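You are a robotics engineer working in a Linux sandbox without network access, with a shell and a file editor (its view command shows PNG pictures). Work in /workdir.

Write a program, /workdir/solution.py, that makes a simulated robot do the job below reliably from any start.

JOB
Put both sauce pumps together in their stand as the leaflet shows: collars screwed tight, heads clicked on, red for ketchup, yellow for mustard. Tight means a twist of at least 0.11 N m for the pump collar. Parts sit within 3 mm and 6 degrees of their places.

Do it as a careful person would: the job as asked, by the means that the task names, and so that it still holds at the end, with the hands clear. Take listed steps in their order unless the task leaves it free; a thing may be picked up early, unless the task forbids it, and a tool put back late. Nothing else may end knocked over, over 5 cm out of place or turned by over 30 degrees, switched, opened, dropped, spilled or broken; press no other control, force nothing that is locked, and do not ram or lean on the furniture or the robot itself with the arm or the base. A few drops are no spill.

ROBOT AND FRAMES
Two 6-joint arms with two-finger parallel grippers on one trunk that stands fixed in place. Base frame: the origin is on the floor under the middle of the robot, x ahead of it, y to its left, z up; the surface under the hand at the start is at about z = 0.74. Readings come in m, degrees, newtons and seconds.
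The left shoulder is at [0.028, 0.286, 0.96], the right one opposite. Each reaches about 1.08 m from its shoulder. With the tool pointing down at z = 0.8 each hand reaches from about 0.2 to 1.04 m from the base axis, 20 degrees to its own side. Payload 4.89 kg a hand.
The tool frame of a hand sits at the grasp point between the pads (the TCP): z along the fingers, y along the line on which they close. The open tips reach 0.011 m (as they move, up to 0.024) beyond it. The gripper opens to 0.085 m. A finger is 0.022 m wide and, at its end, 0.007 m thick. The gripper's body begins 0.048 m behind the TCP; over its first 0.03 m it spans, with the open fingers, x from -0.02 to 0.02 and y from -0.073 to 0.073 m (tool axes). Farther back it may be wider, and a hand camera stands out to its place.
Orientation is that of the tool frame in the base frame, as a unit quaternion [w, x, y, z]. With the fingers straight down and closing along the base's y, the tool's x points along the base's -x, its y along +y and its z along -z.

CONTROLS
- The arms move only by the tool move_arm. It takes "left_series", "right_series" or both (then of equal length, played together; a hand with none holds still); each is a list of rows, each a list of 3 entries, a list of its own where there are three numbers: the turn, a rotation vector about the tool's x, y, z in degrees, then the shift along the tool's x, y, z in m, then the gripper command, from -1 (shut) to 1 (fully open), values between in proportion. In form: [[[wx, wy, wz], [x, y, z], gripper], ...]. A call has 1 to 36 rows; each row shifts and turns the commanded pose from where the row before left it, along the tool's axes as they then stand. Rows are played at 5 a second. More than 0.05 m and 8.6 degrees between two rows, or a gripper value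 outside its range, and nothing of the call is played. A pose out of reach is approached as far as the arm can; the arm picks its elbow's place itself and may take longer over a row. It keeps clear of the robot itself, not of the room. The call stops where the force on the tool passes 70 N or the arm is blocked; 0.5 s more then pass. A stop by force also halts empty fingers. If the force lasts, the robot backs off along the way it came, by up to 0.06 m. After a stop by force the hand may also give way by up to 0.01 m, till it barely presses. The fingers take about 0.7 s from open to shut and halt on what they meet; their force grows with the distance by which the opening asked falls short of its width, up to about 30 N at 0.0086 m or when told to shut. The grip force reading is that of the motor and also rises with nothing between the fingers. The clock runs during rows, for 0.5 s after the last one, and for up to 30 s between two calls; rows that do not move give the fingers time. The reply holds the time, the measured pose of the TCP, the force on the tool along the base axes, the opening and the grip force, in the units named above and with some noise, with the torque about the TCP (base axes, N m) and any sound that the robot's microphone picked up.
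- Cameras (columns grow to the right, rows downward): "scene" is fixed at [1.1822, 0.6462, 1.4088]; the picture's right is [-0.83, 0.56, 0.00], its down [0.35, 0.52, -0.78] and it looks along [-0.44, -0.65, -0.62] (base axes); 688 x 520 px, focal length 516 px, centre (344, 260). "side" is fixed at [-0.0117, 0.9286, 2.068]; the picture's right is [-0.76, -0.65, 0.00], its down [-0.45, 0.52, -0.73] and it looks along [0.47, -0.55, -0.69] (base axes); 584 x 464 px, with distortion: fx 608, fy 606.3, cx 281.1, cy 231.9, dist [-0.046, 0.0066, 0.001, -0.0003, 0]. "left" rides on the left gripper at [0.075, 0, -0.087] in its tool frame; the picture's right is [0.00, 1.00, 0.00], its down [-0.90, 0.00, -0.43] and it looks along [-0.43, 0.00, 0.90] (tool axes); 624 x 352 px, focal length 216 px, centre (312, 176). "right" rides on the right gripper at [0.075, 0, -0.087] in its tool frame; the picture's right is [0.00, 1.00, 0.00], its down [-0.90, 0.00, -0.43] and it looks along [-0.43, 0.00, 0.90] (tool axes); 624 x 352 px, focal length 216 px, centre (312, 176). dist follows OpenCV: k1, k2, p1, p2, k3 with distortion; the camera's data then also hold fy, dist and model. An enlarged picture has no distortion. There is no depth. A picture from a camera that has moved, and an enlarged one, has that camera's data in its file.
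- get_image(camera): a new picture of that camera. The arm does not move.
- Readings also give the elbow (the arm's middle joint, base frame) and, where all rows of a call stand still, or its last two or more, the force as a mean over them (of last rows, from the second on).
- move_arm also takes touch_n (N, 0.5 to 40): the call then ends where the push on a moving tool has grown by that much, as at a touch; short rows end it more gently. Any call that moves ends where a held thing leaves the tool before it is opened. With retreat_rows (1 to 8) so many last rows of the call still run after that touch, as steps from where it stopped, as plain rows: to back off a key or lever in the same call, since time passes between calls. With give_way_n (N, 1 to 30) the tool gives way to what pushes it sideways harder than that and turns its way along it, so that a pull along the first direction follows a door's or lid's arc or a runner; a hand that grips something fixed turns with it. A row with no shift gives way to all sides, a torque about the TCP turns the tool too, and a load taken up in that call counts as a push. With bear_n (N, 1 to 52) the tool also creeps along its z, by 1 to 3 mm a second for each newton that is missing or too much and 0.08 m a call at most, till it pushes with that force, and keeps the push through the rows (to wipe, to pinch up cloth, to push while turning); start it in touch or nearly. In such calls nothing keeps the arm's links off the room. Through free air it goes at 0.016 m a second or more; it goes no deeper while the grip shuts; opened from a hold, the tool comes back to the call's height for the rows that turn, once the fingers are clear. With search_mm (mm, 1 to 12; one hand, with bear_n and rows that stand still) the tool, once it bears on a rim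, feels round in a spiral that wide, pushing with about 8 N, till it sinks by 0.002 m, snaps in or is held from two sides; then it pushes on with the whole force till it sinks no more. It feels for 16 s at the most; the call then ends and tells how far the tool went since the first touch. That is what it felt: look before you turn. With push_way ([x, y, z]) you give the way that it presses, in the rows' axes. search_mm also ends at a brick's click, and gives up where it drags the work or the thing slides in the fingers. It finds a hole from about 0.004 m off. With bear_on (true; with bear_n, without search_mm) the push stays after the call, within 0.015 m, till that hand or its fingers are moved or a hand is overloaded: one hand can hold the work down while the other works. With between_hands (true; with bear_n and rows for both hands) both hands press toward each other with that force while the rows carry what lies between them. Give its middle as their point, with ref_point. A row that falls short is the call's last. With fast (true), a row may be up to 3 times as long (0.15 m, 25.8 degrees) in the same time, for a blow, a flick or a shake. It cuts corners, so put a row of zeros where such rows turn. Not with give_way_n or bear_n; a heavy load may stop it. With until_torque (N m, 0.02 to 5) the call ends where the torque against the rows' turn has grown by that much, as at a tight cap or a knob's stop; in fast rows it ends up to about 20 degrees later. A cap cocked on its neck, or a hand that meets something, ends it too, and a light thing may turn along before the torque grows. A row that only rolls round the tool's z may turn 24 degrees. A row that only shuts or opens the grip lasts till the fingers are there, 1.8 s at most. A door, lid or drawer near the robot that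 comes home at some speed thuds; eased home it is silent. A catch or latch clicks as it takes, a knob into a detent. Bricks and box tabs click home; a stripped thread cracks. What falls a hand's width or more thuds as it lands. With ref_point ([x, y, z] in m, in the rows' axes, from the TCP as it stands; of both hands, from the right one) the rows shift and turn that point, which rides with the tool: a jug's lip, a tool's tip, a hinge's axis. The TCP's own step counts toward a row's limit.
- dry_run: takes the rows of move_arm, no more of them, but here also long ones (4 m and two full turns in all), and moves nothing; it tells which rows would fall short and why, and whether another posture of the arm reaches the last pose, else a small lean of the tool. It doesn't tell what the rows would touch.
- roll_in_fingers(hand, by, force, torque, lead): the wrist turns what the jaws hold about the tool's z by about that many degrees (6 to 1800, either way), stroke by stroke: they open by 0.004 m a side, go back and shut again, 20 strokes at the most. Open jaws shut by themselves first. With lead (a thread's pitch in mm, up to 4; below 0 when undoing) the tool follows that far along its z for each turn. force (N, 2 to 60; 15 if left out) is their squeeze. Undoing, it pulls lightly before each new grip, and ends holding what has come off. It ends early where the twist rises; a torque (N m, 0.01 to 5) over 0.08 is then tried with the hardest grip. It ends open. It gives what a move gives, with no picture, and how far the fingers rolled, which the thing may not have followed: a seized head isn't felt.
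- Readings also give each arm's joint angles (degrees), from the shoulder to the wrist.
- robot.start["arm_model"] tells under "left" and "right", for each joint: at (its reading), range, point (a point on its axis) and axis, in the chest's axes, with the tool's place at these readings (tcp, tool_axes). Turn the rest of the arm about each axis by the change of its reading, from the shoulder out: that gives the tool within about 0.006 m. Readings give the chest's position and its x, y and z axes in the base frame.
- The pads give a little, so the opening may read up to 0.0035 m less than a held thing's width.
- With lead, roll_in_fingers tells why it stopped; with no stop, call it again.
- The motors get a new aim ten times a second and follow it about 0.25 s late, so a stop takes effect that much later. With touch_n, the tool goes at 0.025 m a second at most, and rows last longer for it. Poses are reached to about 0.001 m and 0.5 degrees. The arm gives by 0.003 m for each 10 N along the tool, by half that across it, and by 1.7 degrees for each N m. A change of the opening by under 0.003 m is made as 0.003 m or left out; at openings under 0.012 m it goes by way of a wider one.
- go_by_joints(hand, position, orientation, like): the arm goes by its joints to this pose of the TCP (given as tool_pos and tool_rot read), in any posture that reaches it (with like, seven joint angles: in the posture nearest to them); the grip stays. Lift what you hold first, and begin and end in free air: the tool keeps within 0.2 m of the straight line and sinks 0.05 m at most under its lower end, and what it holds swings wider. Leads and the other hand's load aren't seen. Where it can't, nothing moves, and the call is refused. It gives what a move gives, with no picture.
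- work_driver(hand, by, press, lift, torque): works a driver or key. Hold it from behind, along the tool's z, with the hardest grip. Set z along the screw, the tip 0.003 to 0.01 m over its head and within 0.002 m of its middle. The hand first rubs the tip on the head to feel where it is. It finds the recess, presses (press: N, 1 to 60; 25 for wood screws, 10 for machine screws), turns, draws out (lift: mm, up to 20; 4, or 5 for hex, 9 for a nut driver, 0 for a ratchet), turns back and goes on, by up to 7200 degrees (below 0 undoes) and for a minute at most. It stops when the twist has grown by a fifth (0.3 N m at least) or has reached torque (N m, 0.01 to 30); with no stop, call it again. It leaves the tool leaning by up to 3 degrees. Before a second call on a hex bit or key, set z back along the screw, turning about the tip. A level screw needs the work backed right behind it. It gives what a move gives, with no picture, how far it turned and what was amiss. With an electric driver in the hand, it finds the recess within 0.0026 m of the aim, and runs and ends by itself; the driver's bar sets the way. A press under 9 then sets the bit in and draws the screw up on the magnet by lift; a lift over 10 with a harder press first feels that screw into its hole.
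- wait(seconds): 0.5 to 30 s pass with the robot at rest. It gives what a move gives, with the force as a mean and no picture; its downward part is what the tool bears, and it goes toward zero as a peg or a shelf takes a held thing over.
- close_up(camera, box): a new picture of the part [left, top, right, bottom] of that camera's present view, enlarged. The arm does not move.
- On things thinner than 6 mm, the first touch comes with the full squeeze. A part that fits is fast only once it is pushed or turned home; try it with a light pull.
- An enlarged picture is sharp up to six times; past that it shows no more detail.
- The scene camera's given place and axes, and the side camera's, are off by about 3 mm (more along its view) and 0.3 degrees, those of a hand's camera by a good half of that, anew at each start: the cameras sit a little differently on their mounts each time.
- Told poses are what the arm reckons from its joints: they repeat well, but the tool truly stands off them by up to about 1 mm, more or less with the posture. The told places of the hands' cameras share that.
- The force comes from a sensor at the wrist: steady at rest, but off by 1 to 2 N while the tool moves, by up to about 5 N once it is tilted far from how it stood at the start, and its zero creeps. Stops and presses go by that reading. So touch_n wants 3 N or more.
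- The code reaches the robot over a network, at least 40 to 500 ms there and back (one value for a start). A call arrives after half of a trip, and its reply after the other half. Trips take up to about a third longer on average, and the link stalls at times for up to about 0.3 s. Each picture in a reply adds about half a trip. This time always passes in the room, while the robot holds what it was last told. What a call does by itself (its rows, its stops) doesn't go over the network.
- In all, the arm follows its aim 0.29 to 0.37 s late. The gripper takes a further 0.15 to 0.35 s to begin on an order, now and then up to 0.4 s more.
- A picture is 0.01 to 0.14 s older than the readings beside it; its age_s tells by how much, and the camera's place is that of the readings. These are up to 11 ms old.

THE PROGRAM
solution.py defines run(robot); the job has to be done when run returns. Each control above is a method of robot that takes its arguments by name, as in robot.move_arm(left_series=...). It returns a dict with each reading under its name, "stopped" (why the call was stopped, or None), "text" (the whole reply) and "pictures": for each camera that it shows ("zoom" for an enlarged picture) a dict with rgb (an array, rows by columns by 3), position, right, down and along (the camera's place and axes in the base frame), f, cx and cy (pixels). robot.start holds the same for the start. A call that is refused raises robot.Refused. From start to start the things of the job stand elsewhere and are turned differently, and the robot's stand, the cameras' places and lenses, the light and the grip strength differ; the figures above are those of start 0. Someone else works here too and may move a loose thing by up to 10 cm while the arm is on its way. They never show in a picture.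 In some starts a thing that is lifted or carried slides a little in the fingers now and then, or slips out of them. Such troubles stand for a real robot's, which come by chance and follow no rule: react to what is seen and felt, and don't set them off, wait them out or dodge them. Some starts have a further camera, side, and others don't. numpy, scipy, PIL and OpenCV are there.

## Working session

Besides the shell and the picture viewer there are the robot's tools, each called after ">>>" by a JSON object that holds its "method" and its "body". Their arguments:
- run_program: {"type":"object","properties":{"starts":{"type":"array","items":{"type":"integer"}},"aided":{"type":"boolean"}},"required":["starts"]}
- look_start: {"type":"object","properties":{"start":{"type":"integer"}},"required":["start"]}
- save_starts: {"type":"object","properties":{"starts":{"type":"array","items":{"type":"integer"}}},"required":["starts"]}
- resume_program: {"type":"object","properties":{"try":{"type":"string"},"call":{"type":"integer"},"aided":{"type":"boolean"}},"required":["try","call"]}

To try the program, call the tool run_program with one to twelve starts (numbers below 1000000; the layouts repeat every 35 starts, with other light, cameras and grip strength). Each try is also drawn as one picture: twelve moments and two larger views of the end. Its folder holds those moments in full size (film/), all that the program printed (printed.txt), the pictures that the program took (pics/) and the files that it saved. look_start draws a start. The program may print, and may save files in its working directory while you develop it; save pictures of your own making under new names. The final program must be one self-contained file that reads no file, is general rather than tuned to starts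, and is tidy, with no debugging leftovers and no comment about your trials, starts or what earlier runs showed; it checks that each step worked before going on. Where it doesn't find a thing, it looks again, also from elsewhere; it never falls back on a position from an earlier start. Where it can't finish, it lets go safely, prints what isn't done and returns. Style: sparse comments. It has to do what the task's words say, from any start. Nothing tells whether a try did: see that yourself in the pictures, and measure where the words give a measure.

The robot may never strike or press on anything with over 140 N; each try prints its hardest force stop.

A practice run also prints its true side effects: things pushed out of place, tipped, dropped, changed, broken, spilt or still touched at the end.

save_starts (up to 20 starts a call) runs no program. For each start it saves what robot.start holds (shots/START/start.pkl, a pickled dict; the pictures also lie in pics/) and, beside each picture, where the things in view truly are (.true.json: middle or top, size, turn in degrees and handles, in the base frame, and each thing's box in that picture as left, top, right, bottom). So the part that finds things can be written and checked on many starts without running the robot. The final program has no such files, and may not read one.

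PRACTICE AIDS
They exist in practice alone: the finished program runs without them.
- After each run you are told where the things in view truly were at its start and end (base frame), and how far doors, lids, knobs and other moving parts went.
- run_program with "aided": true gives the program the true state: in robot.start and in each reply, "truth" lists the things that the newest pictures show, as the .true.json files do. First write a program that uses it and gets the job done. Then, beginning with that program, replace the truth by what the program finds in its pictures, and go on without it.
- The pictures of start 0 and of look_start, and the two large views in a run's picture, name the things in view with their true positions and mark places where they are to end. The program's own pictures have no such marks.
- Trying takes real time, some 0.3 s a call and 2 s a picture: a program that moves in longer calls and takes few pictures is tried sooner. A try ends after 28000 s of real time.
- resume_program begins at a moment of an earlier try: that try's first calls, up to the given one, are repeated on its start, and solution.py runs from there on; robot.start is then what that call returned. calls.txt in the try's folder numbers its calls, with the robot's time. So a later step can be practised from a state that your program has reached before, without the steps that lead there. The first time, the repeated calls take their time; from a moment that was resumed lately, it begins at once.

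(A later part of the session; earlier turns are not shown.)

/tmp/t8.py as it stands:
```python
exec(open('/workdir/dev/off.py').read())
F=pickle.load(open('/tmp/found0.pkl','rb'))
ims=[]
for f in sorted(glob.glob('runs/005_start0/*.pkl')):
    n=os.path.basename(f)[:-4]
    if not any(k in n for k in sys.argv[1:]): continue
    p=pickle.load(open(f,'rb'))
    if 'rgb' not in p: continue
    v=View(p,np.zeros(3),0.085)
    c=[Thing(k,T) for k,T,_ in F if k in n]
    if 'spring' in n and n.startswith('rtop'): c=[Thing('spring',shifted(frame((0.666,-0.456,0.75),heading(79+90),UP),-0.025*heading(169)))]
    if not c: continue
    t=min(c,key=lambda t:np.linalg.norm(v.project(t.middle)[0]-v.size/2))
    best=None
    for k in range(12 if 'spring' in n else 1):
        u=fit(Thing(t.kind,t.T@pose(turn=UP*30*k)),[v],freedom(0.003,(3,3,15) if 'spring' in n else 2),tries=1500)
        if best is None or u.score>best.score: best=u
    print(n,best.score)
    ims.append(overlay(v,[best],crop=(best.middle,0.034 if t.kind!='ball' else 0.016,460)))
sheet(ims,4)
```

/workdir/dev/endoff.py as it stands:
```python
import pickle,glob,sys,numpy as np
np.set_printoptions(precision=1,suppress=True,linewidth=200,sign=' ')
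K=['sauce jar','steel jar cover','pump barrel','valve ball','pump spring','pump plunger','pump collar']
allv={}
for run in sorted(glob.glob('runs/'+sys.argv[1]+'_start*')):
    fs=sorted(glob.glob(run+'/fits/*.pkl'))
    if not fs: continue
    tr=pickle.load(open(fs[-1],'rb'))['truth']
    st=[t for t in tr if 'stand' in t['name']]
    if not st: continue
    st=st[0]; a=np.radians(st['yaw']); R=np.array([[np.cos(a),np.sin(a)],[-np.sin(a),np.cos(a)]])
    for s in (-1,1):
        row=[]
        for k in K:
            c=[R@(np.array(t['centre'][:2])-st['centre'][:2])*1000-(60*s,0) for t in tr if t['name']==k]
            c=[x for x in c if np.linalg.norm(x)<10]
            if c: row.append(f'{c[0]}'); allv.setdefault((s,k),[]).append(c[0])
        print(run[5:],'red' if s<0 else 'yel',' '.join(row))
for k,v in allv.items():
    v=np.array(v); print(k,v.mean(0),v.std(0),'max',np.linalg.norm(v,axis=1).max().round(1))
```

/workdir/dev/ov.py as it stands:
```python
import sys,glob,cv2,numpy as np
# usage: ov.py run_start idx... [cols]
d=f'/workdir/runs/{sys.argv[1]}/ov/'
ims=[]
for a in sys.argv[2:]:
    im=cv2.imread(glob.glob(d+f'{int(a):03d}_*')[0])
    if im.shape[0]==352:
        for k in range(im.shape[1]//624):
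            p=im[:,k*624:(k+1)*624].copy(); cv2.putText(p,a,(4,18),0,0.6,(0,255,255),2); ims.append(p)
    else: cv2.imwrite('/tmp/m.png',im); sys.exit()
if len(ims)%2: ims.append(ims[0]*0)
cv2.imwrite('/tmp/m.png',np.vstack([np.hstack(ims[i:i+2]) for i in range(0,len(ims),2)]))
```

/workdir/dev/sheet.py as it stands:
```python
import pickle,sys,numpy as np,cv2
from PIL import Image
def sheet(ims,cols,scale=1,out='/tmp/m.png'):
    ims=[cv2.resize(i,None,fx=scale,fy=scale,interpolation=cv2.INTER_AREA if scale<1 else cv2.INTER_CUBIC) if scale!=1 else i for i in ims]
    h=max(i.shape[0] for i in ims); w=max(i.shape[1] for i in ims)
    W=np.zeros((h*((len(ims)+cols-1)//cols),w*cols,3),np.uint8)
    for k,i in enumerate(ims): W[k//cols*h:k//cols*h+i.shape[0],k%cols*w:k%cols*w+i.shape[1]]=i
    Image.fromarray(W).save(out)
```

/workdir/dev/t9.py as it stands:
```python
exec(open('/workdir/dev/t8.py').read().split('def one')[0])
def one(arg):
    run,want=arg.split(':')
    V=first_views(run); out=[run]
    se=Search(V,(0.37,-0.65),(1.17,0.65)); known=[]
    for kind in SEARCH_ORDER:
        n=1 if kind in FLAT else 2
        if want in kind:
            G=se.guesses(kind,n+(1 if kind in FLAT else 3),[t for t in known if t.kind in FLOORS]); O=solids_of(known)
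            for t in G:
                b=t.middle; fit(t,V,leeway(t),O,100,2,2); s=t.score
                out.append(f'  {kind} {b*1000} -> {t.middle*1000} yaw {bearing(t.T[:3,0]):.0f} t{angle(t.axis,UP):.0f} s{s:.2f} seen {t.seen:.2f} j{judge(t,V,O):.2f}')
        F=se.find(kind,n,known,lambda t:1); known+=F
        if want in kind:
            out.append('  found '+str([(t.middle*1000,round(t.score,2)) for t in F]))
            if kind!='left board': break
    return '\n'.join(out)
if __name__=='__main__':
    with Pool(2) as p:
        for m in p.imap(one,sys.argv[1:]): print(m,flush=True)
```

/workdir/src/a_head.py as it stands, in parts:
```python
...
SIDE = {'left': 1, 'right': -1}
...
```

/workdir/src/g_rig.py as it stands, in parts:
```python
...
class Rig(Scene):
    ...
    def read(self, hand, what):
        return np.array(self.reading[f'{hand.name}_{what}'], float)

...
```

```bash
cd /workdir && grep -n "=== ball yellow" -A45 runs/043_start136/log.txt | cut -c1-220; grep -n "TROUBLE" runs/043_start115/log.txt | head -4; grep -n "collar is not where" -B14 -A10 -m2 runs/043_start115/log.txt | cut -c1-220;  grep -n "collar is not where" -B8 -A6 -m2 runs/043_start134/log.txt | cut -c1-220
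```

```text
103:  === ball yellow
104-   call 172 cpu 103
105-    grasp right ball at [ 698.8 -200.5  748. ] tilt 0 lean 0/0 low 1.5 open 32
106-    #56 inspect ball s0.37 seen 0.85 judged 0.13 moved [ 1.6 -1.4  0.1] 0.0d tilt 0.1 TRUE err [-90.6 108.1  -7.9] tilt 0
107-  TROUBLE [175 t374.1] Missing: the ball is not where it was
108-  #57 survey left b 0.49; stand 0.38; leafle 0.46; head 0.47; collar 0.37 t15; plunge 0.45; spring 0.31; spring 0.26; right  0.18; jar 0.57; cover 0.57; barrel 0.46; ball 0.54; jar 0.43; cover 0.43; barrel 0.26; head
109-  #58 survey left b 0.49; stand 0.38; leafle 0.46; head 0.47; collar 0.37 t15; plunge 0.45; spring 0.31; spring 0.26; ball 0.31; right  0.19; jar 0.57; cover 0.57; barrel 0.46; ball 0.54; jar 0.43; cover 0.43; barrel
110-    grasp right ball at [ 699.6 -200.9  747.8] tilt 0 lean 0/0 low 3.0 open 32
111-    #59 inspect ball s0.40 seen 0.85 judged 0.11 moved [ 0.8 -1.   0.1] 0.1d tilt 0.0 TRUE err [-90.6 108.2  -8.1] tilt 0
112-  TROUBLE [228 t480.0] Missing: the ball is not where it was
113-  #60 survey left b 0.49; stand 0.38; leafle 0.46; head 0.47; collar 0.37 t15; plunge 0.45; spring 0.31; spring 0.26; right  0.19; jar 0.57; cover 0.57; barrel 0.46; ball 0.54; jar 0.43; cover 0.43; barrel 0.26; head
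114-  #61 survey stand 0.38; leafle 0.46; head 0.47; collar 0.37 t15; plunge 0.45; spring 0.31; spring 0.26; ball 0.24; left b 0.48; right  0.16; jar 0.57; cover 0.57; barrel 0.46; ball 0.54; jar 0.43; cover 0.43; barrel
115-    grasp right ball at [ 790.5 -308.3  748. ] tilt 0 lean 0/0 low 1.5 open 32
116-    #62 inspect ball s0.48 seen 0.85 judged 0.56 moved [-1.5 -3.5  0.3] 0.1d tilt 0.1 TRUE err [-2.1 -1.8 -7.7] tilt 0
117-    [283 t589.0] right at [ 790.2 -311.6  787.7] F [-0.4  0.   1.9] gap 32.4 {'touch_n': 5} stopped in row 12 (right hand): the force on the tool changed by as mu []
118-  TROUBLE [285 t592.5] Missing: the ball could not be taken
119-    [286 t595.8] right at [ 891.  -603.8 1053.1] F [ 0.6 -0.1  0.2] gap 32.4 {}  []
120-  #63 survey stand 0.38; leafle 0.46; head 0.47; collar 0.37 t15; plunge 0.45; spring 0.31; spring 0.26; ball 0.24; left b 0.48; right  0.20; jar 0.57; cover 0.57; barrel 0.46; ball 0.54; jar 0.43; cover 0.43; barrel
121-  #64 survey stand 0.38; leafle 0.46; head 0.47; collar 0.37 t15; plunge 0.45; spring 0.31; spring 0.26; ball 0.24; left b 0.48; right  0.19; jar 0.57; cover 0.57; barrel 0.46; ball 0.54; jar 0.43; cover 0.43; barrel
122-    grasp right ball at [ 789.2 -313.7  748.1] tilt 0 lean 0/0 low 1.5 open 32
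123-    #65 inspect ball s0.51 seen 0.85 judged 0.40 moved [ 1.4  0.7  0. ] 0.1d tilt 0.2 TRUE err [-0.5 -2.9 -7.9] tilt 0
124-    [340 t705.9] right at [ 791.3 -313.4  771.5] F [-0.2 -0.2  1.3] gap 32.4 {'touch_n': 5} stopped in row 17 (right hand): the force on the tool changed by as mu []
125-  TROUBLE [342 t709.5] Missing: the ball could not be taken
126-  #66 survey stand 0.38; leafle 0.46; head 0.47; collar 0.37 t15; plunge 0.45; spring 0.31; spring 0.26; ball 0.24; left b 0.48; right  0.17; jar 0.57; cover 0.57; barrel 0.46; ball 0.54; jar 0.43; cover 0.43; barrel
127-  #67 survey stand 0.38; leafle 0.46; head 0.47; collar 0.37 t15; plunge 0.45; spring 0.31; spring 0.26; ball 0.24; left b 0.48; right  0.19; jar 0.57; cover 0.57; barrel 0.46; ball 0.54; jar 0.43; cover 0.43; barrel
128-    grasp right ball at [ 789.3 -313.9  748.2] tilt 0 lean 0/0 low 1.5 open 32
129-    #68 inspect ball s0.47 seen 0.86 judged 0.45 moved [ 0.4  1.2  0.1] 0.1d tilt 0.2 TRUE err [-1.3 -2.7 -7.7] tilt 0
130-    [397 t820.1] right at [ 791.  -314.   771.5] F [-0.5 -0.2  1.2] gap 32.4 {'touch_n': 5} stopped in row 17 (right hand): the force on the tool changed by as mu []
131-  TROUBLE [399 t823.6] Missing: the ball could not be taken
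132-  #69 survey stand 0.38; leafle 0.46; head 0.47; collar 0.37 t15; plunge 0.45; spring 0.31; spring 0.26; ball 0.24; left b 0.48; right  0.18; jar 0.57; cover 0.57; barrel 0.46; ball 0.54; jar 0.43; cover 0.43; barrel
133-    [426 t874.1] left at [  572.5     3.8  1046.9] F [ 2.6  1.6  1.3] gap 85.2 {}  []
134-  #70 survey stand 0.38; leafle 0.46; head 0.47; collar 0.37 t15; plunge 0.45; spring 0.31; spring 0.26; ball 0.24; left b 0.49; right  0.16; jar 0.57; cover 0.57; barrel 0.46; ball 0.54; jar 0.43; cover 0.43; barrel
135-    grasp right ball at [ 789.4 -313.8  748. ] tilt 0 lean 0/0 low 1.5 open 32
136-    #71 inspect ball s0.50 seen 0.86 judged 0.53 moved [ 0.1  1.1  0.1] 0.1d tilt 0.3 TRUE err [-1.5 -2.8 -7.9] tilt 0
137-    [454 t927.7] right at [ 791.1 -313.3  771.8] F [-0.7  0.2  0.6] gap 32.4 {'touch_n': 5} stopped in row 17 (right hand): the force on the tool changed by as mu []
138-  TROUBLE [456 t931.2] Missing: the ball could not be taken
139-  #72 survey stand 0.38; leafle 0.46; head 0.47; collar 0.37 t15; plunge 0.45; spring 0.31; spring 0.26; ball 0.24; left b 0.49; right  0.20; jar 0.57; cover 0.57; barrel 0.46; ball 0.54; jar 0.43; cover 0.43; barrel
140-  #73 survey stand 0.38; leafle 0.46; head 0.47; collar 0.37 t15; plunge 0.45; spring 0.31; spring 0.26; ball 0.24; left b 0.49; right  0.20; jar 0.57; cover 0.57; barrel 0.46; ball 0.54; jar 0.43; cover 0.43; barrel
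141-    grasp right ball at [ 788.7 -313.5  748.2] tilt 0 lean 0/0 low 1.5 open 32
142-    #74 inspect ball s0.53 seen 0.85 judged 0.60 moved [-0.3  2.5  0.1] 0.1d tilt 0.4 TRUE err [-2.5 -1.  -7.6] tilt 1
143-    [511 t1041.1] right at [ 789.6 -311.4  787.7] F [-0.2  0.8  1. ] gap 32.4 {'touch_n': 5} stopped in row 12 (right hand): the force on the tool changed by as mu []
144-  TROUBLE [513 t1044.5] Missing: the ball could not be taken
145-  #75 survey stand 0.38; leafle 0.46; head 0.47; collar 0.37 t14; plunge 0.45; spring 0.31; spring 0.26; ball 0.24; left b 0.49; right  0.18; jar 0.57; cover 0.57; barrel 0.46; ball 0.54; jar 0.43; cover 0.43; barrel
146-  #76 survey stand 0.38; leafle 0.46; head 0.47; collar 0.37 t15; plunge 0.45; spring 0.31; spring 0.26; ball 0.24; left b 0.49; right  0.20; jar 0.57; cover 0.57; barrel 0.46; ball 0.54; jar 0.43; cover 0.43; barrel
147-    grasp right ball at [ 789.1 -313.5  748.3] tilt 0 lean 0/0 low 1.5 open 32
148-    #77 inspect ball s0.53 seen 0.85 judged 0.49 moved [ 2.1  1.   0. ] 0.1d tilt 0.4 TRUE err [ 0.2 -2.5 -7.6] tilt 1
36:  TROUBLE [92 t212.9] Missing: the cover could not be taken
68:  TROUBLE [157 t349.8] Missing: the barrel has slipped out
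218:  TROUBLE [378 t891.1] Missing: the collar is not where it was
224:  TROUBLE [407 t942.3] Missing: the collar is not where it was
204-  twist 0.110 at 247
205-  twist 0.090 at 250
206-  twist 0.190 at 256
207-    #98 offset cover s0.62 seen 0.15 moved [ 1.2 -0.6 -0.9] 0.0d tilt 0.0 TRUE err [-0.5  0.5 -0.9] tilt 0
208-    #99 offset collar s0.60 seen 0.21 moved [ 1.  -0.3 -1. ] 0.0d tilt 0.0 TRUE err [ 0.1  1.9 -1. ] tilt 0
209-  collar gap -0.1
210-    #100 offset collar s0.33 seen 0.45 moved [ 1.4 -2.3  1.3] 0.0d tilt 0.0 TRUE err [ 0.5 -0.   1.2] tilt 0
211-    #101 offset stand s0.53 seen 0.24 moved [ 1.4  1.   1.8] 0.0d tilt 0.0 TRUE err [ 1.7  0.2  1.8] tilt 0
212-    #102 offset collar s0.45 seen 0.43 moved [ 1.6 -2.2  2. ] 0.0d tilt 0.0 TRUE err [ 0.7  0.   1.9] tilt 0
213-    #103 offset stand s0.63 seen 0.20 moved [ 1.8  0.6  1.7] 0.0d tilt 0.0 TRUE err [ 2.2 -0.2  1.7] tilt 0
214-  off axis [-3.25, -1.05, 0.0]
215-    #104 offset collar s0.40 seen 0.45 moved [ 1.8  0.3  0.5] 0.0d tilt 0.0 TRUE err [ 0.9 -0.8  0.4] tilt 0
216-  clamp 40.0
217-    #105 offset collar s0.07 seen 0.45 moved [ 0.2  1.8 -0.6] 0.0d tilt 0.0 TRUE err [-6.7 -2.2 -0.7] tilt 0
218:  TROUBLE [378 t891.1] Missing: the collar is not where it was
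219-    [379 t896.2] right at [ 829.4 -564.6 1052.6] F [ 0.9 -1.  -0.5] gap 50.0 {}  []
220-  #106 survey left b 0.42; right  0.43; stand 0.32; leafle 0.35; head 0.53; head 0.41 t15; collar 0.35; jar 0.55; cover 0.56; barrel 0.37; ball 0.43; spring 0.31; plunge 0.35; collar 0.36; jar 0.49; cover 0.43; barre
221-    #107 offset collar s0.33 seen 0.46 moved [ 1.3  0.2  0.7] 0.0d tilt 0.0 TRUE err [-5.6 -3.9  0.6] tilt 0
222-    #108 offset stand s0.52 seen 0.23 moved [ 1.4  1.1 -0.3] 0.0d tilt 0.0 TRUE err [ 2.1 -0.  -0.3] tilt 0
223-    #109 offset collar s0.07 seen 0.46 moved [ 0.1  1.3 -0.3] 0.0d tilt 0.0 TRUE err [-6.8 -2.7 -0.4] tilt 0
224:  TROUBLE [407 t942.3] Missing: the collar is not where it was
225-  #110 survey left b 0.42; right  0.43; stand 0.32; leafle 0.35; head 0.53; head 0.41 t17; collar 0.35; jar 0.55; cover 0.56; barrel 0.37; ball 0.43; spring 0.31; plunge 0.35; collar 0.36; jar 0.49; cover 0.43; barre
226-    #111 offset collar s0.33 seen 0.46 moved [ 1.6  0.3  1. ] 0.0d tilt 0.0 TRUE err [-5.3 -3.8  0.9] tilt 0
227-    #112 offset stand s0.58 seen 0.22 moved [ 1.8  0.2  1.2] 0.0d tilt 0.0 TRUE err [ 1.9  0.2  1.2] tilt 0
228-    #113 offset collar s0.05 seen 0.45 moved [-0.  -0.9  0.3] 0.0d tilt 0.0 TRUE err [-6.9 -4.9  0.2] tilt 0
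229-  TROUBLE [436 t992.4] Missing: the collar is not where it was
230-  #114 survey left b 0.42; right  0.43; stand 0.32; leafle 0.35; head 0.53; head 0.41 t16; collar 0.35; jar 0.55; cover 0.56; barrel 0.37; ball 0.43; spring 0.31; plunge 0.35; collar 0.36; jar 0.49; cover 0.43; barre
231-    #115 offset collar s0.34 seen 0.45 moved [ 1.4  0.1  0.8] 0.0d tilt 0.0 TRUE err [-5.4 -3.9  0.7] tilt 0
232-    #116 offset stand s0.58 seen 0.23 moved [ 1.3  0.8  1.5] 0.0d tilt 0.0 TRUE err [ 1.5  0.1  1.5] tilt 0
233-    #117 offset collar s0.08 seen 0.46 moved [ 0.5 -1.5  1. ] 0.0d tilt 0.0 TRUE err [-6.4 -5.6  0.9] tilt 0
234-  TROUBLE [465 t1038.0] Missing: the collar is not where it was
200-    #98 offset stand s0.61 seen 0.36 moved [-1.5 -0.9 -0.4] 0.0d tilt 0.0 TRUE err [-0.7 -0.2 -0.4] tilt 0
201-    #99 offset collar s0.45 seen 0.47 moved [-3.4  1.8  0.4] 0.0d tilt 0.0 TRUE err [-1.3 -0.7  0.9] tilt 0
202-    #100 offset stand s0.61 seen 0.22 moved [-1.3 -1.4  0.6] 0.0d tilt 0.0 TRUE err [-0.5 -0.7  0.6] tilt 0
203-  off axis [-0.14, 0.24, 0.0]
204-  === collar yellow
205-   call 286 cpu 93
206-    grasp right collar at [ 675.4 -259.   756.7] tilt 0 lean 0/0 low 1.5 open 55
207-    #101 inspect collar s0.01 seen 0.68 judged 0.00 moved [ 0.6  0.2 -0. ] 180.0d tilt 179.9 TRUE err [-37.   38.2   0.6] tilt 0
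208:  TROUBLE [289 t713.3] Missing: the collar is not where it was
209-  #102 survey left b 0.43; right  0.49; stand 0.45; leafle 0.49; head 0.66; head 0.49; jar 0.55; cover 0.55; barrel 0.44; ball 0.46; spring 0.36; plunge 0.53; collar 0.38; jar 0.65; cover 0.54; barrel 0.42; ball 0.71
210-    grasp right collar at [ 714.6 -295.8  756.6] tilt 0 lean 0/0 low 1.5 open 55
211-    #103 inspect collar s0.43 seen 0.52 judged 0.34 moved [-0.3  0.1  0.3] 0.1d tilt 0.1 TRUE err [ 1.3  1.3  0.9] tilt 0
212-  shut 38.9 for 39.0
213-    #104 landmark barrel s0.61 seen 0.47 moved [ 0.6 -0.8  0. ] 0.0d tilt 0.0 TRUE err [ 0.8  0.3  0. ] tilt 0
214-    #105 twin barrel s0.63 seen 0.39 moved [-1.5 -1.5  0.4] 0.0d tilt 0.0 TRUE err [-0.7 -1.1  0.4] tilt 0
```

```bash
cd /workdir && python3 dev/ov.py 043_start136 1; export OMP_NUM_THREADS=1; python3 dev/t9.py 043_start136:board; head -4 runs/043_start136/log.txt | cut -c1-300; sed -n 1,8p runs/043_start136/log.txt | grep survey | cut -c1-400
```

```text
043_start136
  left board [796. 286. 744.] -> [795.98 285.14 743.75] yaw -0 t0 s0.51 seen 3.49 j0.49
  left board [ 794. -276.  744.] -> [ 794.86 -275.86  743.58] yaw -0 t0 s0.34 seen 3.57 j0.04
  found [(array([795.98, 285.14, 743.75]), np.float64(0.49))]
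  right board [ 794. -276.  744.] -> [ 794.88 -275.08  743.72] yaw -0 t0 s0.47 seen 3.53 j0.11
  right board [796. 286. 744.] -> [795.66 285.56 743.58] yaw -0 t0 s0.35 seen 3.31 j0.17
  found [(array([795.66, 285.56, 743.58]), np.float64(0.17))]
  left mount [-0.3 -1.4 -0. ] 0.80
  right mount [ 1.3  2.1 -1.3] 0.76
  === jar red
   call 3 cpu 0
  #1 survey left b 0.49; right  0.17; stand 0.38; leafle 0.46; jar 0.57 t11; jar 0.43 t10; cover 0.57; cover 0.43; head 0.47; head 0.27 t18; barrel 0.46 t86; barrel 0.26; collar 0.37 t16; collar 0.24 t91; plunge 0.45; plunge 0.25 t89; spring 0.31; spring 0.26; ball 0.54; ball 0.42
  #2 survey left b 0.49; stand 0.38; leafle 0.46; jar 0.57 t10; jar 0.43 t10; cover 0.57; cover 0.43; head 0.47; barrel 0.46 t86; collar 0.37 t15; plunge 0.45; spring 0.31; spring 0.26; ball 0.54; ball 0.42; right  0.18; head 0.27 t18; barrel 0.26; collar 0.24 t13; plunge 0.27 t91
```

View /tmp/m.png

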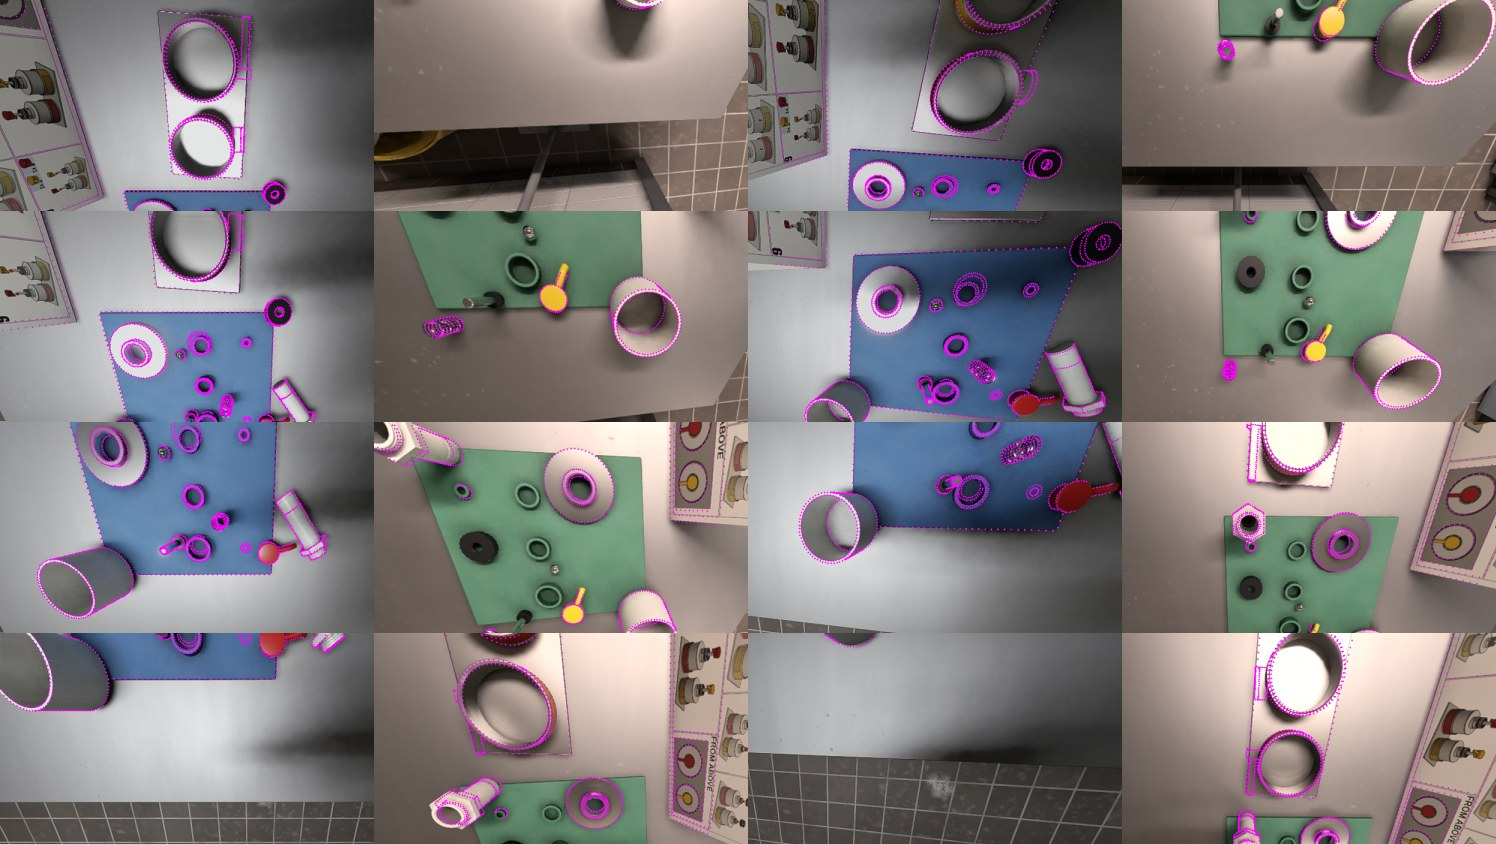

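```bash
cd /workdir && cat > /tmp/wb.py <<'EOF'
exec(open('/workdir/dev/off.py').read())
def wb(ims):
    p=np.vstack([im[::3,::3].reshape(-1,3) for im in ims]).astype(float); m=p.mean(1,keepdims=True); k=(m[:,0]>70)&(p.max(1)<245)
    return np.median((p/np.maximum(m,1))[k],0)
def colour(ims,g,lo,hi):
    p=np.vstack([im[::3,::3].reshape(-1,3) for im in ims]).astype(np.float32)
    h=cv2.cvtColor((p/wb(ims))[None].astype(np.float32),cv2.COLOR_RGB2HSV)[0]
    k=(h[:,0]>lo)&(h[:,0]<hi)&(h[:,1]>0.2)&(h[:,2]>50)
    if k.sum()<3000: return ''
    q=cv2.cvtColor((p[k]/g)[None].astype(np.float32),cv2.COLOR_RGB2HSV)[0]
    return f'h{np.median(q[:,0]):.0f} s{np.median(q[:,1]):.2f} v{np.median(q[:,2]):.0f}'
R=[]
for d in sorted(glob.glob('/workdir/runs/0[234]*_start*')):
    run=d.split('/')[-1]
    if run[:3] not in ('024','036','037','038','041','043'): continue
    calls=[int(l.split()[0]) for l in open(d+'/calls.txt') if 'close_up' in l]
    fs=sorted(glob.glob(d+'/pics/*_zoom.png'),key=lambda f:int(os.path.basename(f).split('_')[0]))[2:18]
    for k,n in enumerate(SIDE):
        ims=[np.array(Image.open(f).convert('RGB')) for f in fs[k::2]]
        s=wb([np.array(Image.open(d+f'/pics/000_{n}.png').convert('RGB'))]); w=wb(ims)
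        R.append((np.abs(w-1).max(),np.abs(w-s).max(),f'{run} {n} scan {w} start {s} green {colour(ims,1,100,180)} -> {colour(ims,s,100,180)} blue {colour(ims,1,185,250)} -> {colour(ims,s,185,250)}'))
for r in sorted(R)[-14:]: print(r[2])
print()
for r in sorted(R,key=lambda r:r[1])[-8:]: print(r[2])
EOF
python3 /tmp/wb.py; python3 dev/ov.py 043_start115 102 104 105 107
```

```text
036_start21 right scan [0.94 1.02 1.04] start [0.94 1.01 1.04] green h160 s0.38 v141 -> h153 s0.34 v139 blue  -> 
041_start84 left scan [1.06 1.   0.94] start [1.07 1.   0.93] green  ->  blue h212 s0.39 v156 -> h214 s0.47 v168
038_start72 right scan [1.05 1.01 0.94] start [1.05 1.01 0.95] green h137 s0.30 v148 -> h150 s0.33 v147 blue  -> 
037_start67 right scan [1.06 1.01 0.93] start [1.05 1.01 0.94] green h134 s0.29 v149 -> h149 s0.32 v148 blue  -> 
024_start1 left scan [1.05 1.02 0.93] start [1.05 1.02 0.93] green  ->  blue h208 s0.38 v200 -> h214 s0.45 v215
043_start119 left scan [1.07 1.   0.93] start [1.07 1.01 0.92] green  ->  blue h212 s0.38 v156 -> h214 s0.46 v169
036_start28 left scan [1.05 1.02 0.93] start [1.06 1.02 0.92] green  ->  blue h208 s0.38 v163 -> h214 s0.46 v178
036_start28 right scan [1.06 1.01 0.92] start [1.06 1.01 0.92] green h132 s0.30 v139 -> h150 s0.33 v137 blue  -> 
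024_start1 right scan [1.06 1.02 0.92] start [1.06 1.01 0.93] green h132 s0.29 v156 -> h149 s0.32 v154 blue  -> 
024_start27 left scan [1.06 1.01 0.92] start [1.07 1.01 0.91] green  ->  blue h209 s0.35 v170 -> h214 s0.45 v186
043_start136 right scan [1.09 0.98 0.92] start [1.09 0.98 0.93] green h133 s0.26 v135 -> h152 s0.33 v138 blue  -> 
024_start27 right scan [1.08 1.02 0.91] start [1.08 1.01 0.91] green h127 s0.27 v195 -> h152 s0.31 v192 blue  -> 
036_start22 left scan [1.1  0.99 0.91] start [1.11 0.99 0.9 ] green  ->  blue h213 s0.34 v162 -> h214 s0.46 v180
024_start34 left scan [1.11 0.98 0.91] start [1.1  0.99 0.91] green  ->  blue h215 s0.35 v183 -> h215 s0.46 v201

037_start67 right scan [1.06 1.01 0.93] start [1.05 1.01 0.94] green h134 s0.29 v149 -> h149 s0.32 v148 blue  -> 
024_start6 left scan [1.03 1.   0.97] start [1.04 1.   0.96] green  ->  blue h214 s0.42 v153 -> h214 s0.47 v160
038_start76 left scan [1.01 1.   0.99] start [1.02 1.   0.98] green  ->  blue h214 s0.45 v165 -> h214 s0.47 v169
038_start79 left scan [1.01 1.01 0.99] start [1.01 1.01 0.98] green  ->  blue h212 s0.46 v145 -> h214 s0.48 v149
038_start74 left scan [1.01 1.   0.99] start [1.02 1.   0.97] green  ->  blue h213 s0.43 v175 -> h214 s0.45 v180
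043_start121 left scan [0.99 1.01 1.  ] start [1.   1.01 0.99] green  ->  blue h213 s0.46 v160 -> h214 s0.47 v162
037_start66 left scan [0.99 1.01 0.99] start [1.01 1.02 0.98] green  ->  blue h211 s0.46 v163 -> h214 s0.47 v167
037_start67 left scan [1.04 1.   0.95] start [1.05 1.01 0.94] green  ->  blue h212 s0.38 v165 -> h214 s0.45 v176
```

View /tmp/m.png

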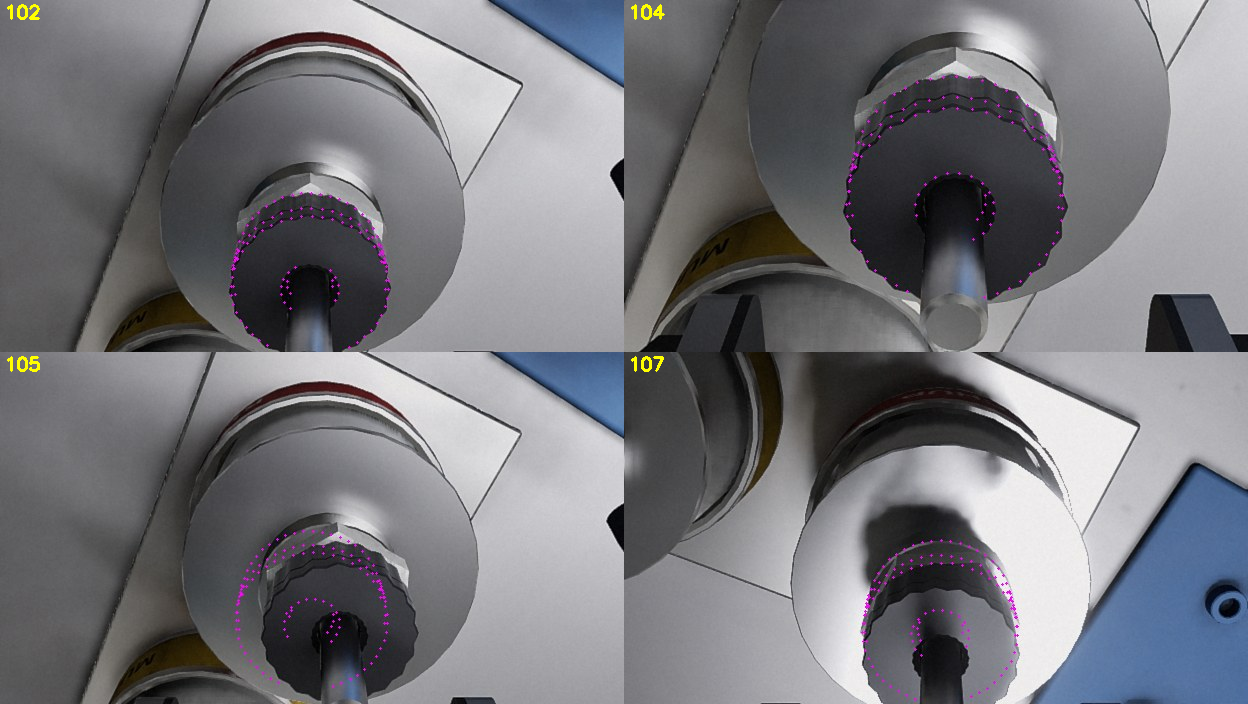

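```bash
cd /workdir && for f in runs/04[013]_start*/log.txt; do echo "$f: $(grep -E 'off axis|=== collar|=== head red' $f | sed 's/  off axis //; s/, 0.0\]/]/; s/=== collar.*/|/; s/=== head.*//' | tr '\n' ' ')"; done; for r in 043; do python3 dev/endoff.py $r; done; grep -n "=== collar red" -A1 runs/043_start115/log.txt; sed -n 366,380p runs/043_start115/calls.txt
```

```text
runs/040_start17/log.txt: [-0.02, -3.09] [1.02, -0.81] [0.09, -0.54] [1.61, -1.42] [0.66, -0.17] 
runs/041_start73/log.txt:   | [2.53, -0.4] [0.19, 0.18]   | [-0.35, -0.44]    
runs/041_start80/log.txt:   | [0.65, 0.91] [-0.0, 0.24]   | [1.26, -1.97] [0.2, -0.12]    
runs/041_start82/log.txt:   | [1.32, -0.32] [0.23, 0.1]   | [1.14, 1.55] [0.38, 0.27]    
runs/041_start83/log.txt:   | [1.35, 2.47] [0.19, 1.08] [-0.3, -0.01]   | [0.79, 2.17] [-0.09, 0.75]    
runs/041_start84/log.txt: 
runs/041_start85/log.txt:   | [0.87, 0.19] [0.26, -0.31]   | [-0.94, -0.43] [-0.64, -0.01]    
runs/043_start106/log.txt:   | [1.99, 1.51] [0.74, 0.13]   | [0.33, 1.02] [0.14, 0.35]    
runs/043_start108/log.txt:   | [2.16, 0.04] [0.32, -0.08]   | [-1.33, -0.1] [-0.19, 0.1]    
runs/043_start115/log.txt:   | [-3.25, -1.05]   | [0.38, -1.39] [0.36, -0.14]    
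runs/043_start118/log.txt:   | [-0.78, 0.54] [-0.39, 0.1]   | [2.39, -1.0] [0.3, -0.03]    
runs/043_start119/log.txt:   | [1.18, 1.44] [0.84, 0.46] [-0.41, -0.41]   | [-0.65, -0.33] [-0.9, -0.21] [-0.21, -0.4]    
runs/043_start121/log.txt:   | [1.41, -0.31] [-0.34, -0.47]   | [0.86, -0.66] [0.18, 0.2]    
runs/043_start134/log.txt:   | [1.34, -2.71] [-0.14, 0.24]   | [0.93, -3.02] [0.14, -0.62]    
runs/043_start135/log.txt:   | [0.43, 0.51]   | [3.28, 1.27] [0.26, 0.13]    
runs/043_start136/log.txt: 
runs/043_start137/log.txt:   | [0.93, -0.97] [-0.04, -0.27]   | [-0.26, -0.77] [-0.33, -0.13]    
043_start106 red [-1.2  0.7] [-1.3  1.7] [-0.2  0.8] [-0.3  1.8] [-0.2  0.8] [-0.3  1.8] [-0.2  0.8]
043_start106 yel [ 1.1  1.3] [-0.   2.2] [ 0.1  1.2] [ 1.1  1.3] [ 1.1  1.3] [ 1.1  1.3] [ 0.1  1.2]
043_start108 red [ 0.   1.1] [ 0.   2.1] [ 0.   1.1] [ 0.   2.1] [ 0.   1.1] [ 1.   1.1] [ 0.   1.1]
043_start108 yel [ 1.  -1.1] [-0.  -1.1] [-0.  -1.1] [ 0.  -0.1] [-0.  -1.1] [-0.  -1.1] [-0.  -1.1]
043_start115 red [-1.   2.3] [-1.   2.3] [-1.9  4.4] [-0.9  3.3] [-0.9  4.3] [-0.9  4.3] [-1.9  4.4]
043_start115 yel [ 0.3  0.7] [ 0.3  0.7] [ 0.3  0.7] [ 0.3  0.7] [-0.7  0.8] [-0.7  0.8] [ 0.3  0.7]
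043_start118 red [ 0.3 -1.7] [ 1.5 -0.9] [ 0.5 -0.8] [ 0.5 -0.8] [ 1.5 -0.9] [ 1.5 -0.9] [ 0.5 -0.8]
043_start118 yel [ 0.3 -1.4] [ 0.3 -1.4] [ 0.5  0.6] [ 0.4 -0.4] [ 0.5  0.6] [ 0.4 -0.4] [ 0.5  0.6]
043_start119 red [-1.   0.9] [-0.  1.] [ 1.  1.] [-0.  1.] [-0.  1.] [-0.  1.] [ 1.  1.]
043_start119 yel [ 0. -1.] [ 0. -1.] [ 1.  -0.9] [ 0. -1.] [ 0.  0.] [ 0.  0.] [ 1.  -0.9]
043_start121 red [ 0.   1.5] [ 1.   1.3] [ 1.8  0.1] [ 1.8  0.1] [ 1.8  0.1] [ 1.8  0.1] [ 1.8  0.1]
043_start121 yel [ 1.4  0.2] [ 0.4  0.4] [ 0.2 -0.5] [ 0.2 -0.5] [ 0.2 -0.5] [ 0.4  0.4] [ 0.2 -0.5]
043_start134 red [-0.   0.1] [ 0.   1.1] [-0.1 -0.9] [-1.1 -0.9] [-0.   0.1] [-0.   0.1] [-0.1 -0.9]
043_start134 yel [-0.9  1.9] [-0.9  1.9] [ 0.1  0.9] [ 0.1  0.9] [ 0.1  0.9] [ 0.1  0.9] [ 0.1  0.9]
043_start135 red [ 0.6  0.8] [ 0.6  0.8] [ 0.6  0.8] [ 0.6  0.8] [ 1.6  0.9] [ 1.7 -0.1] [ 0.6  0.8]
043_start135 yel [ 0.5 -1.7] [ 0.5 -1.7] [ 0.4 -0.7] [ 0.4 -0.7] [ 0.4 -0.7] [ 0.5 -1.7] [ 0.4 -0.7]
043_start136 red [-0.2  0.8] [-1.1 -0.3] [-0.2  0.8] [-0.2  0.8]
043_start136 yel [ 0.1  1.2] [ 0.1  0.2] [ 0.1  0.2]
043_start137 red [-0.4  0.7] [ 0.6  0.8] [ 0.7 -0.2] [ 0.7 -0.2] [ 0.7 -0.2] [ 1.6  0.9] [ 0.7 -0.2]
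043_start137 yel [ 1.5 -1.6] [ 0.5 -1.7] [ 0.5 -1.7] [ 0.4 -0.7] [ 0.5 -1.7] [ 1.4 -0.6] [ 0.5 -1.7]
(-1, 'sauce jar') [-0.3  0.7] [ 0.6  1. ] max 2.5
(-1, 'steel jar cover') [ 0.  1.] [ 0.9  0.9] max 2.5
(-1, 'pump barrel') [ 0.2  0.7] [ 0.9  1.4] max 4.8
(-1, 'valve ball') [ 0.1  0.8] [ 0.8  1.3] max 3.5
(-1, 'pump spring') [ 0.5  0.8] [ 0.9  1.4] max 4.4
(-1, 'pump plunger') [ 0.7  0.9] [ 0.9  1.4] max 4.4
(-1, 'pump collar') [ 0.3  0.7] [ 0.9  1.5] max 4.8
(1, 'sauce jar') [ 0.5 -0.1] [ 0.7  1.3] max 2.2
(1, 'steel jar cover') [ 0.1 -0.1] [ 0.4  1.4] max 2.2
(1, 'pump barrel') [ 0.3 -0.1] [ 0.3  0.9] max 1.8
(1, 'valve ball') [ 0.3 -0. ] [ 0.3  0.8] max 1.6
(1, 'pump spring') [ 0.2 -0. ] [ 0.5  1. ] max 1.8
(1, 'pump plunger') [ 0.4 -0. ] [ 0.6  0.9] max 1.8
(1, 'pump collar') [ 0.3 -0.2] [ 0.3  1. ] max 1.8
173:  === collar red
174-   call 319 cpu 119
366 867.9 s close_up
367 872.1 s move_arm
368 872.4 s close_up
369 876.2 s move_arm
370 876.5 s close_up
371 877.2 s close_up
372 881.2 s move_arm
373 883.7 s move_arm
374 885.5 s move_arm
375 887.1 s move_arm
376 889.7 s move_arm
377 891.1 s move_arm
378 891.5 s close_up
379 896.2 s move_arm
380 904.1 s move_arm
```

```bash
cd /workdir && cat > solution.py <<'EOF'
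def run(robot):
    s = robot.start
    for k in s:
        if k.startswith(('left_tool', 'right_tool', 'left_f', 'right_f')):
            print(k, s[k])
    for cam in ('left', 'right'):
        r = robot.get_image(camera=cam)
    print([(t['name'], t['centre'], t['tilt']) for t in r['truth'] if 'collar' in t['name']])
EOF
```

```text
(no output)
```

>>> {"method": "resume_program", "body": {"try": "043_start115", "call": 374, "aided": true}}

```text
start 115: the program ran to its end; ended at 887 s after 2 calls; force stops 0; side effects: ketchup collar is still touched; picture: runs/044_start115/film.png
truly, at the start (base frame, m): sauce pump stand middle [0.727, 0.018, 0.765], turned -85.0 degrees; sauce jar middle [0.893, 0.418, 0.789], turned -14.0 degrees; steel jar cover middle [0.86, 0.282, 0.759], turned -16.0 degrees; pump barrel middle [0.778, 0.399, 0.801], turned 110.0 degrees; valve ball middle [0.836, 0.186, 0.756], turned 125.0 degrees; pump spring middle [0.697, 0.258, 0.773], turned 92.0 degrees; pump plunger middle [0.775, 0.285, 0.787], turned -90.0 degrees; sauce jar middle [0.875, -0.35, 0.79], turned -70.0 degrees; steel jar cover middle [0.88, -0.225, 0.759], turned -90.0 degrees; pump barrel middle [0.678, -0.17, 0.801], turned -72.0 degrees; valve ball middle [0.727, -0.353, 0.756], turned 8.0 degrees; pump spring middle [0.784, -0.26, 0.773], turned 140.0 degrees; pump plunger middle [0.805, -0.173, 0.787], turned 37.0 degrees; pump collar middle [0.676, 0.185, 0.756], turned 73.0 degrees; red pump head middle [0.673, 0.429, 0.754], turned -156.0 degrees; pump collar middle [0.712, -0.255, 0.756], turned -129.0 degrees
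truly, at the end (base frame, m): sauce pump stand middle [0.726, 0.018, 0.765], turned -85.0 degrees; sauce jar middle [0.72, 0.078, 0.79], turned -96.0 degrees; steel jar cover middle [0.72, 0.078, 0.838], turned -90.0 degrees; pump barrel middle [0.722, 0.078, 0.817], turned 89.0 degrees; valve ball middle [0.721, 0.078, 0.777], turned 75.0 degrees; pump spring middle [0.722, 0.078, 0.812], turned 127.0 degrees; pump plunger middle [0.721, 0.078, 0.876], turned -75.0 degrees; sauce jar middle [0.732, -0.042, 0.79], turned 33.0 degrees; steel jar cover middle [0.732, -0.042, 0.838], turned -59.0 degrees; pump barrel middle [0.733, -0.042, 0.817], turned -15.0 degrees; pump spring middle [0.732, -0.042, 0.812], turned 177.0 degrees; pump plunger middle [0.731, -0.043, 0.876], turned 52.0 degrees; pump collar middle [0.722, 0.078, 0.867], turned 139.0 degrees; red pump head middle [0.673, 0.429, 0.754], turned -156.0 degrees; pump collar middle [0.712, -0.255, 0.756], turned -129.0 degrees; yellow pump head middle [0.679, -0.358, 0.759], turned 1.0 degrees
left_tool_pos [0.7495, 0.1631, 0.8698]
left_tool_rot [0.365, 0.632, 0.443, -0.521]
left_force [3.3, 1.6, -1.4]
left_ft_torque [-0.29, 0.07, -0.46]
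left_finger_gap 0.062
right_tool_pos [0.7224, 0.0775, 0.8913]
right_tool_rot [-0.003, 0.502, 0.865, 0.001]
right_force [-1.2, 0.2, 0.0]
right_ft_torque [-0.02, -0.07, 0.02]
right_finger_gap 0.04
[('pump collar', [0.722, 0.078, 0.867], 0), ('pump collar', [0.712, -0.255, 0.756], 0)]
```

>>> {"method": "resume_program", "body": {"try": "043_start115", "call": 376, "aided": true}}

```text
start 115: the program ran to its end; ended at 891 s after 2 calls; force stops 0; side effects: none; picture: runs/045_start115/film.png
truly, at the start (base frame, m): sauce pump stand middle [0.727, 0.018, 0.765], turned -85.0 degrees; sauce jar middle [0.893, 0.418, 0.789], turned -14.0 degrees; steel jar cover middle [0.86, 0.282, 0.759], turned -16.0 degrees; pump barrel middle [0.778, 0.399, 0.801], turned 110.0 degrees; valve ball middle [0.836, 0.186, 0.756], turned 125.0 degrees; pump spring middle [0.697, 0.258, 0.773], turned 92.0 degrees; pump plunger middle [0.775, 0.285, 0.787], turned -90.0 degrees; sauce jar middle [0.875, -0.35, 0.79], turned -70.0 degrees; steel jar cover middle [0.88, -0.225, 0.759], turned -90.0 degrees; pump barrel middle [0.678, -0.17, 0.801], turned -72.0 degrees; valve ball middle [0.727, -0.353, 0.756], turned 8.0 degrees; pump spring middle [0.784, -0.26, 0.773], turned 140.0 degrees; pump plunger middle [0.805, -0.173, 0.787], turned 37.0 degrees; pump collar middle [0.676, 0.185, 0.756], turned 73.0 degrees; red pump head middle [0.673, 0.429, 0.754], turned -156.0 degrees; pump collar middle [0.712, -0.255, 0.756], turned -129.0 degrees
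truly, at the end (base frame, m): sauce pump stand middle [0.726, 0.018, 0.765], turned -85.0 degrees; sauce jar middle [0.723, 0.079, 0.79], turned -96.0 degrees; steel jar cover middle [0.723, 0.079, 0.838], turned -90.0 degrees; pump barrel middle [0.725, 0.08, 0.817], turned 90.0 degrees; pump plunger middle [0.725, 0.08, 0.876], turned -74.0 degrees; sauce jar middle [0.732, -0.042, 0.79], turned 33.0 degrees; steel jar cover middle [0.732, -0.042, 0.838], turned -59.0 degrees; pump barrel middle [0.733, -0.042, 0.817], turned -15.0 degrees; pump plunger middle [0.731, -0.043, 0.876], turned 52.0 degrees; pump collar middle [0.725, 0.08, 0.867], turned 140.0 degrees; red pump head middle [0.673, 0.429, 0.754], turned -156.0 degrees; pump collar middle [0.712, -0.255, 0.756], turned -129.0 degrees; yellow pump head middle [0.679, -0.358, 0.759], turned 1.0 degrees; blue drying board middle [0.795, 0.285, 0.753], turned -90.0 degrees; sauce pump leaflet middle [1.061, 0.032, 0.873], turned -93.0 degrees; divider board middle [0.56, 0.16, 0.542], turned -90.0 degrees
left_tool_pos [0.7496, 0.1631, 0.8698]
left_tool_rot [0.365, 0.632, 0.443, -0.521]
left_force [3.4, 1.6, -1.2]
left_ft_torque [-0.26, 0.06, -0.47]
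left_finger_gap 0.062
right_tool_pos [0.7228, 0.078, 0.9467]
right_tool_rot [-0.003, 0.502, 0.865, 0.001]
right_force [-0.2, 0.0, -0.1]
right_ft_torque [0.0, -0.05, -0.01]
right_finger_gap 0.05
[('pump collar', [0.725, 0.08, 0.867], 0), ('pump collar', [0.712, -0.255, 0.756], 0)]
```

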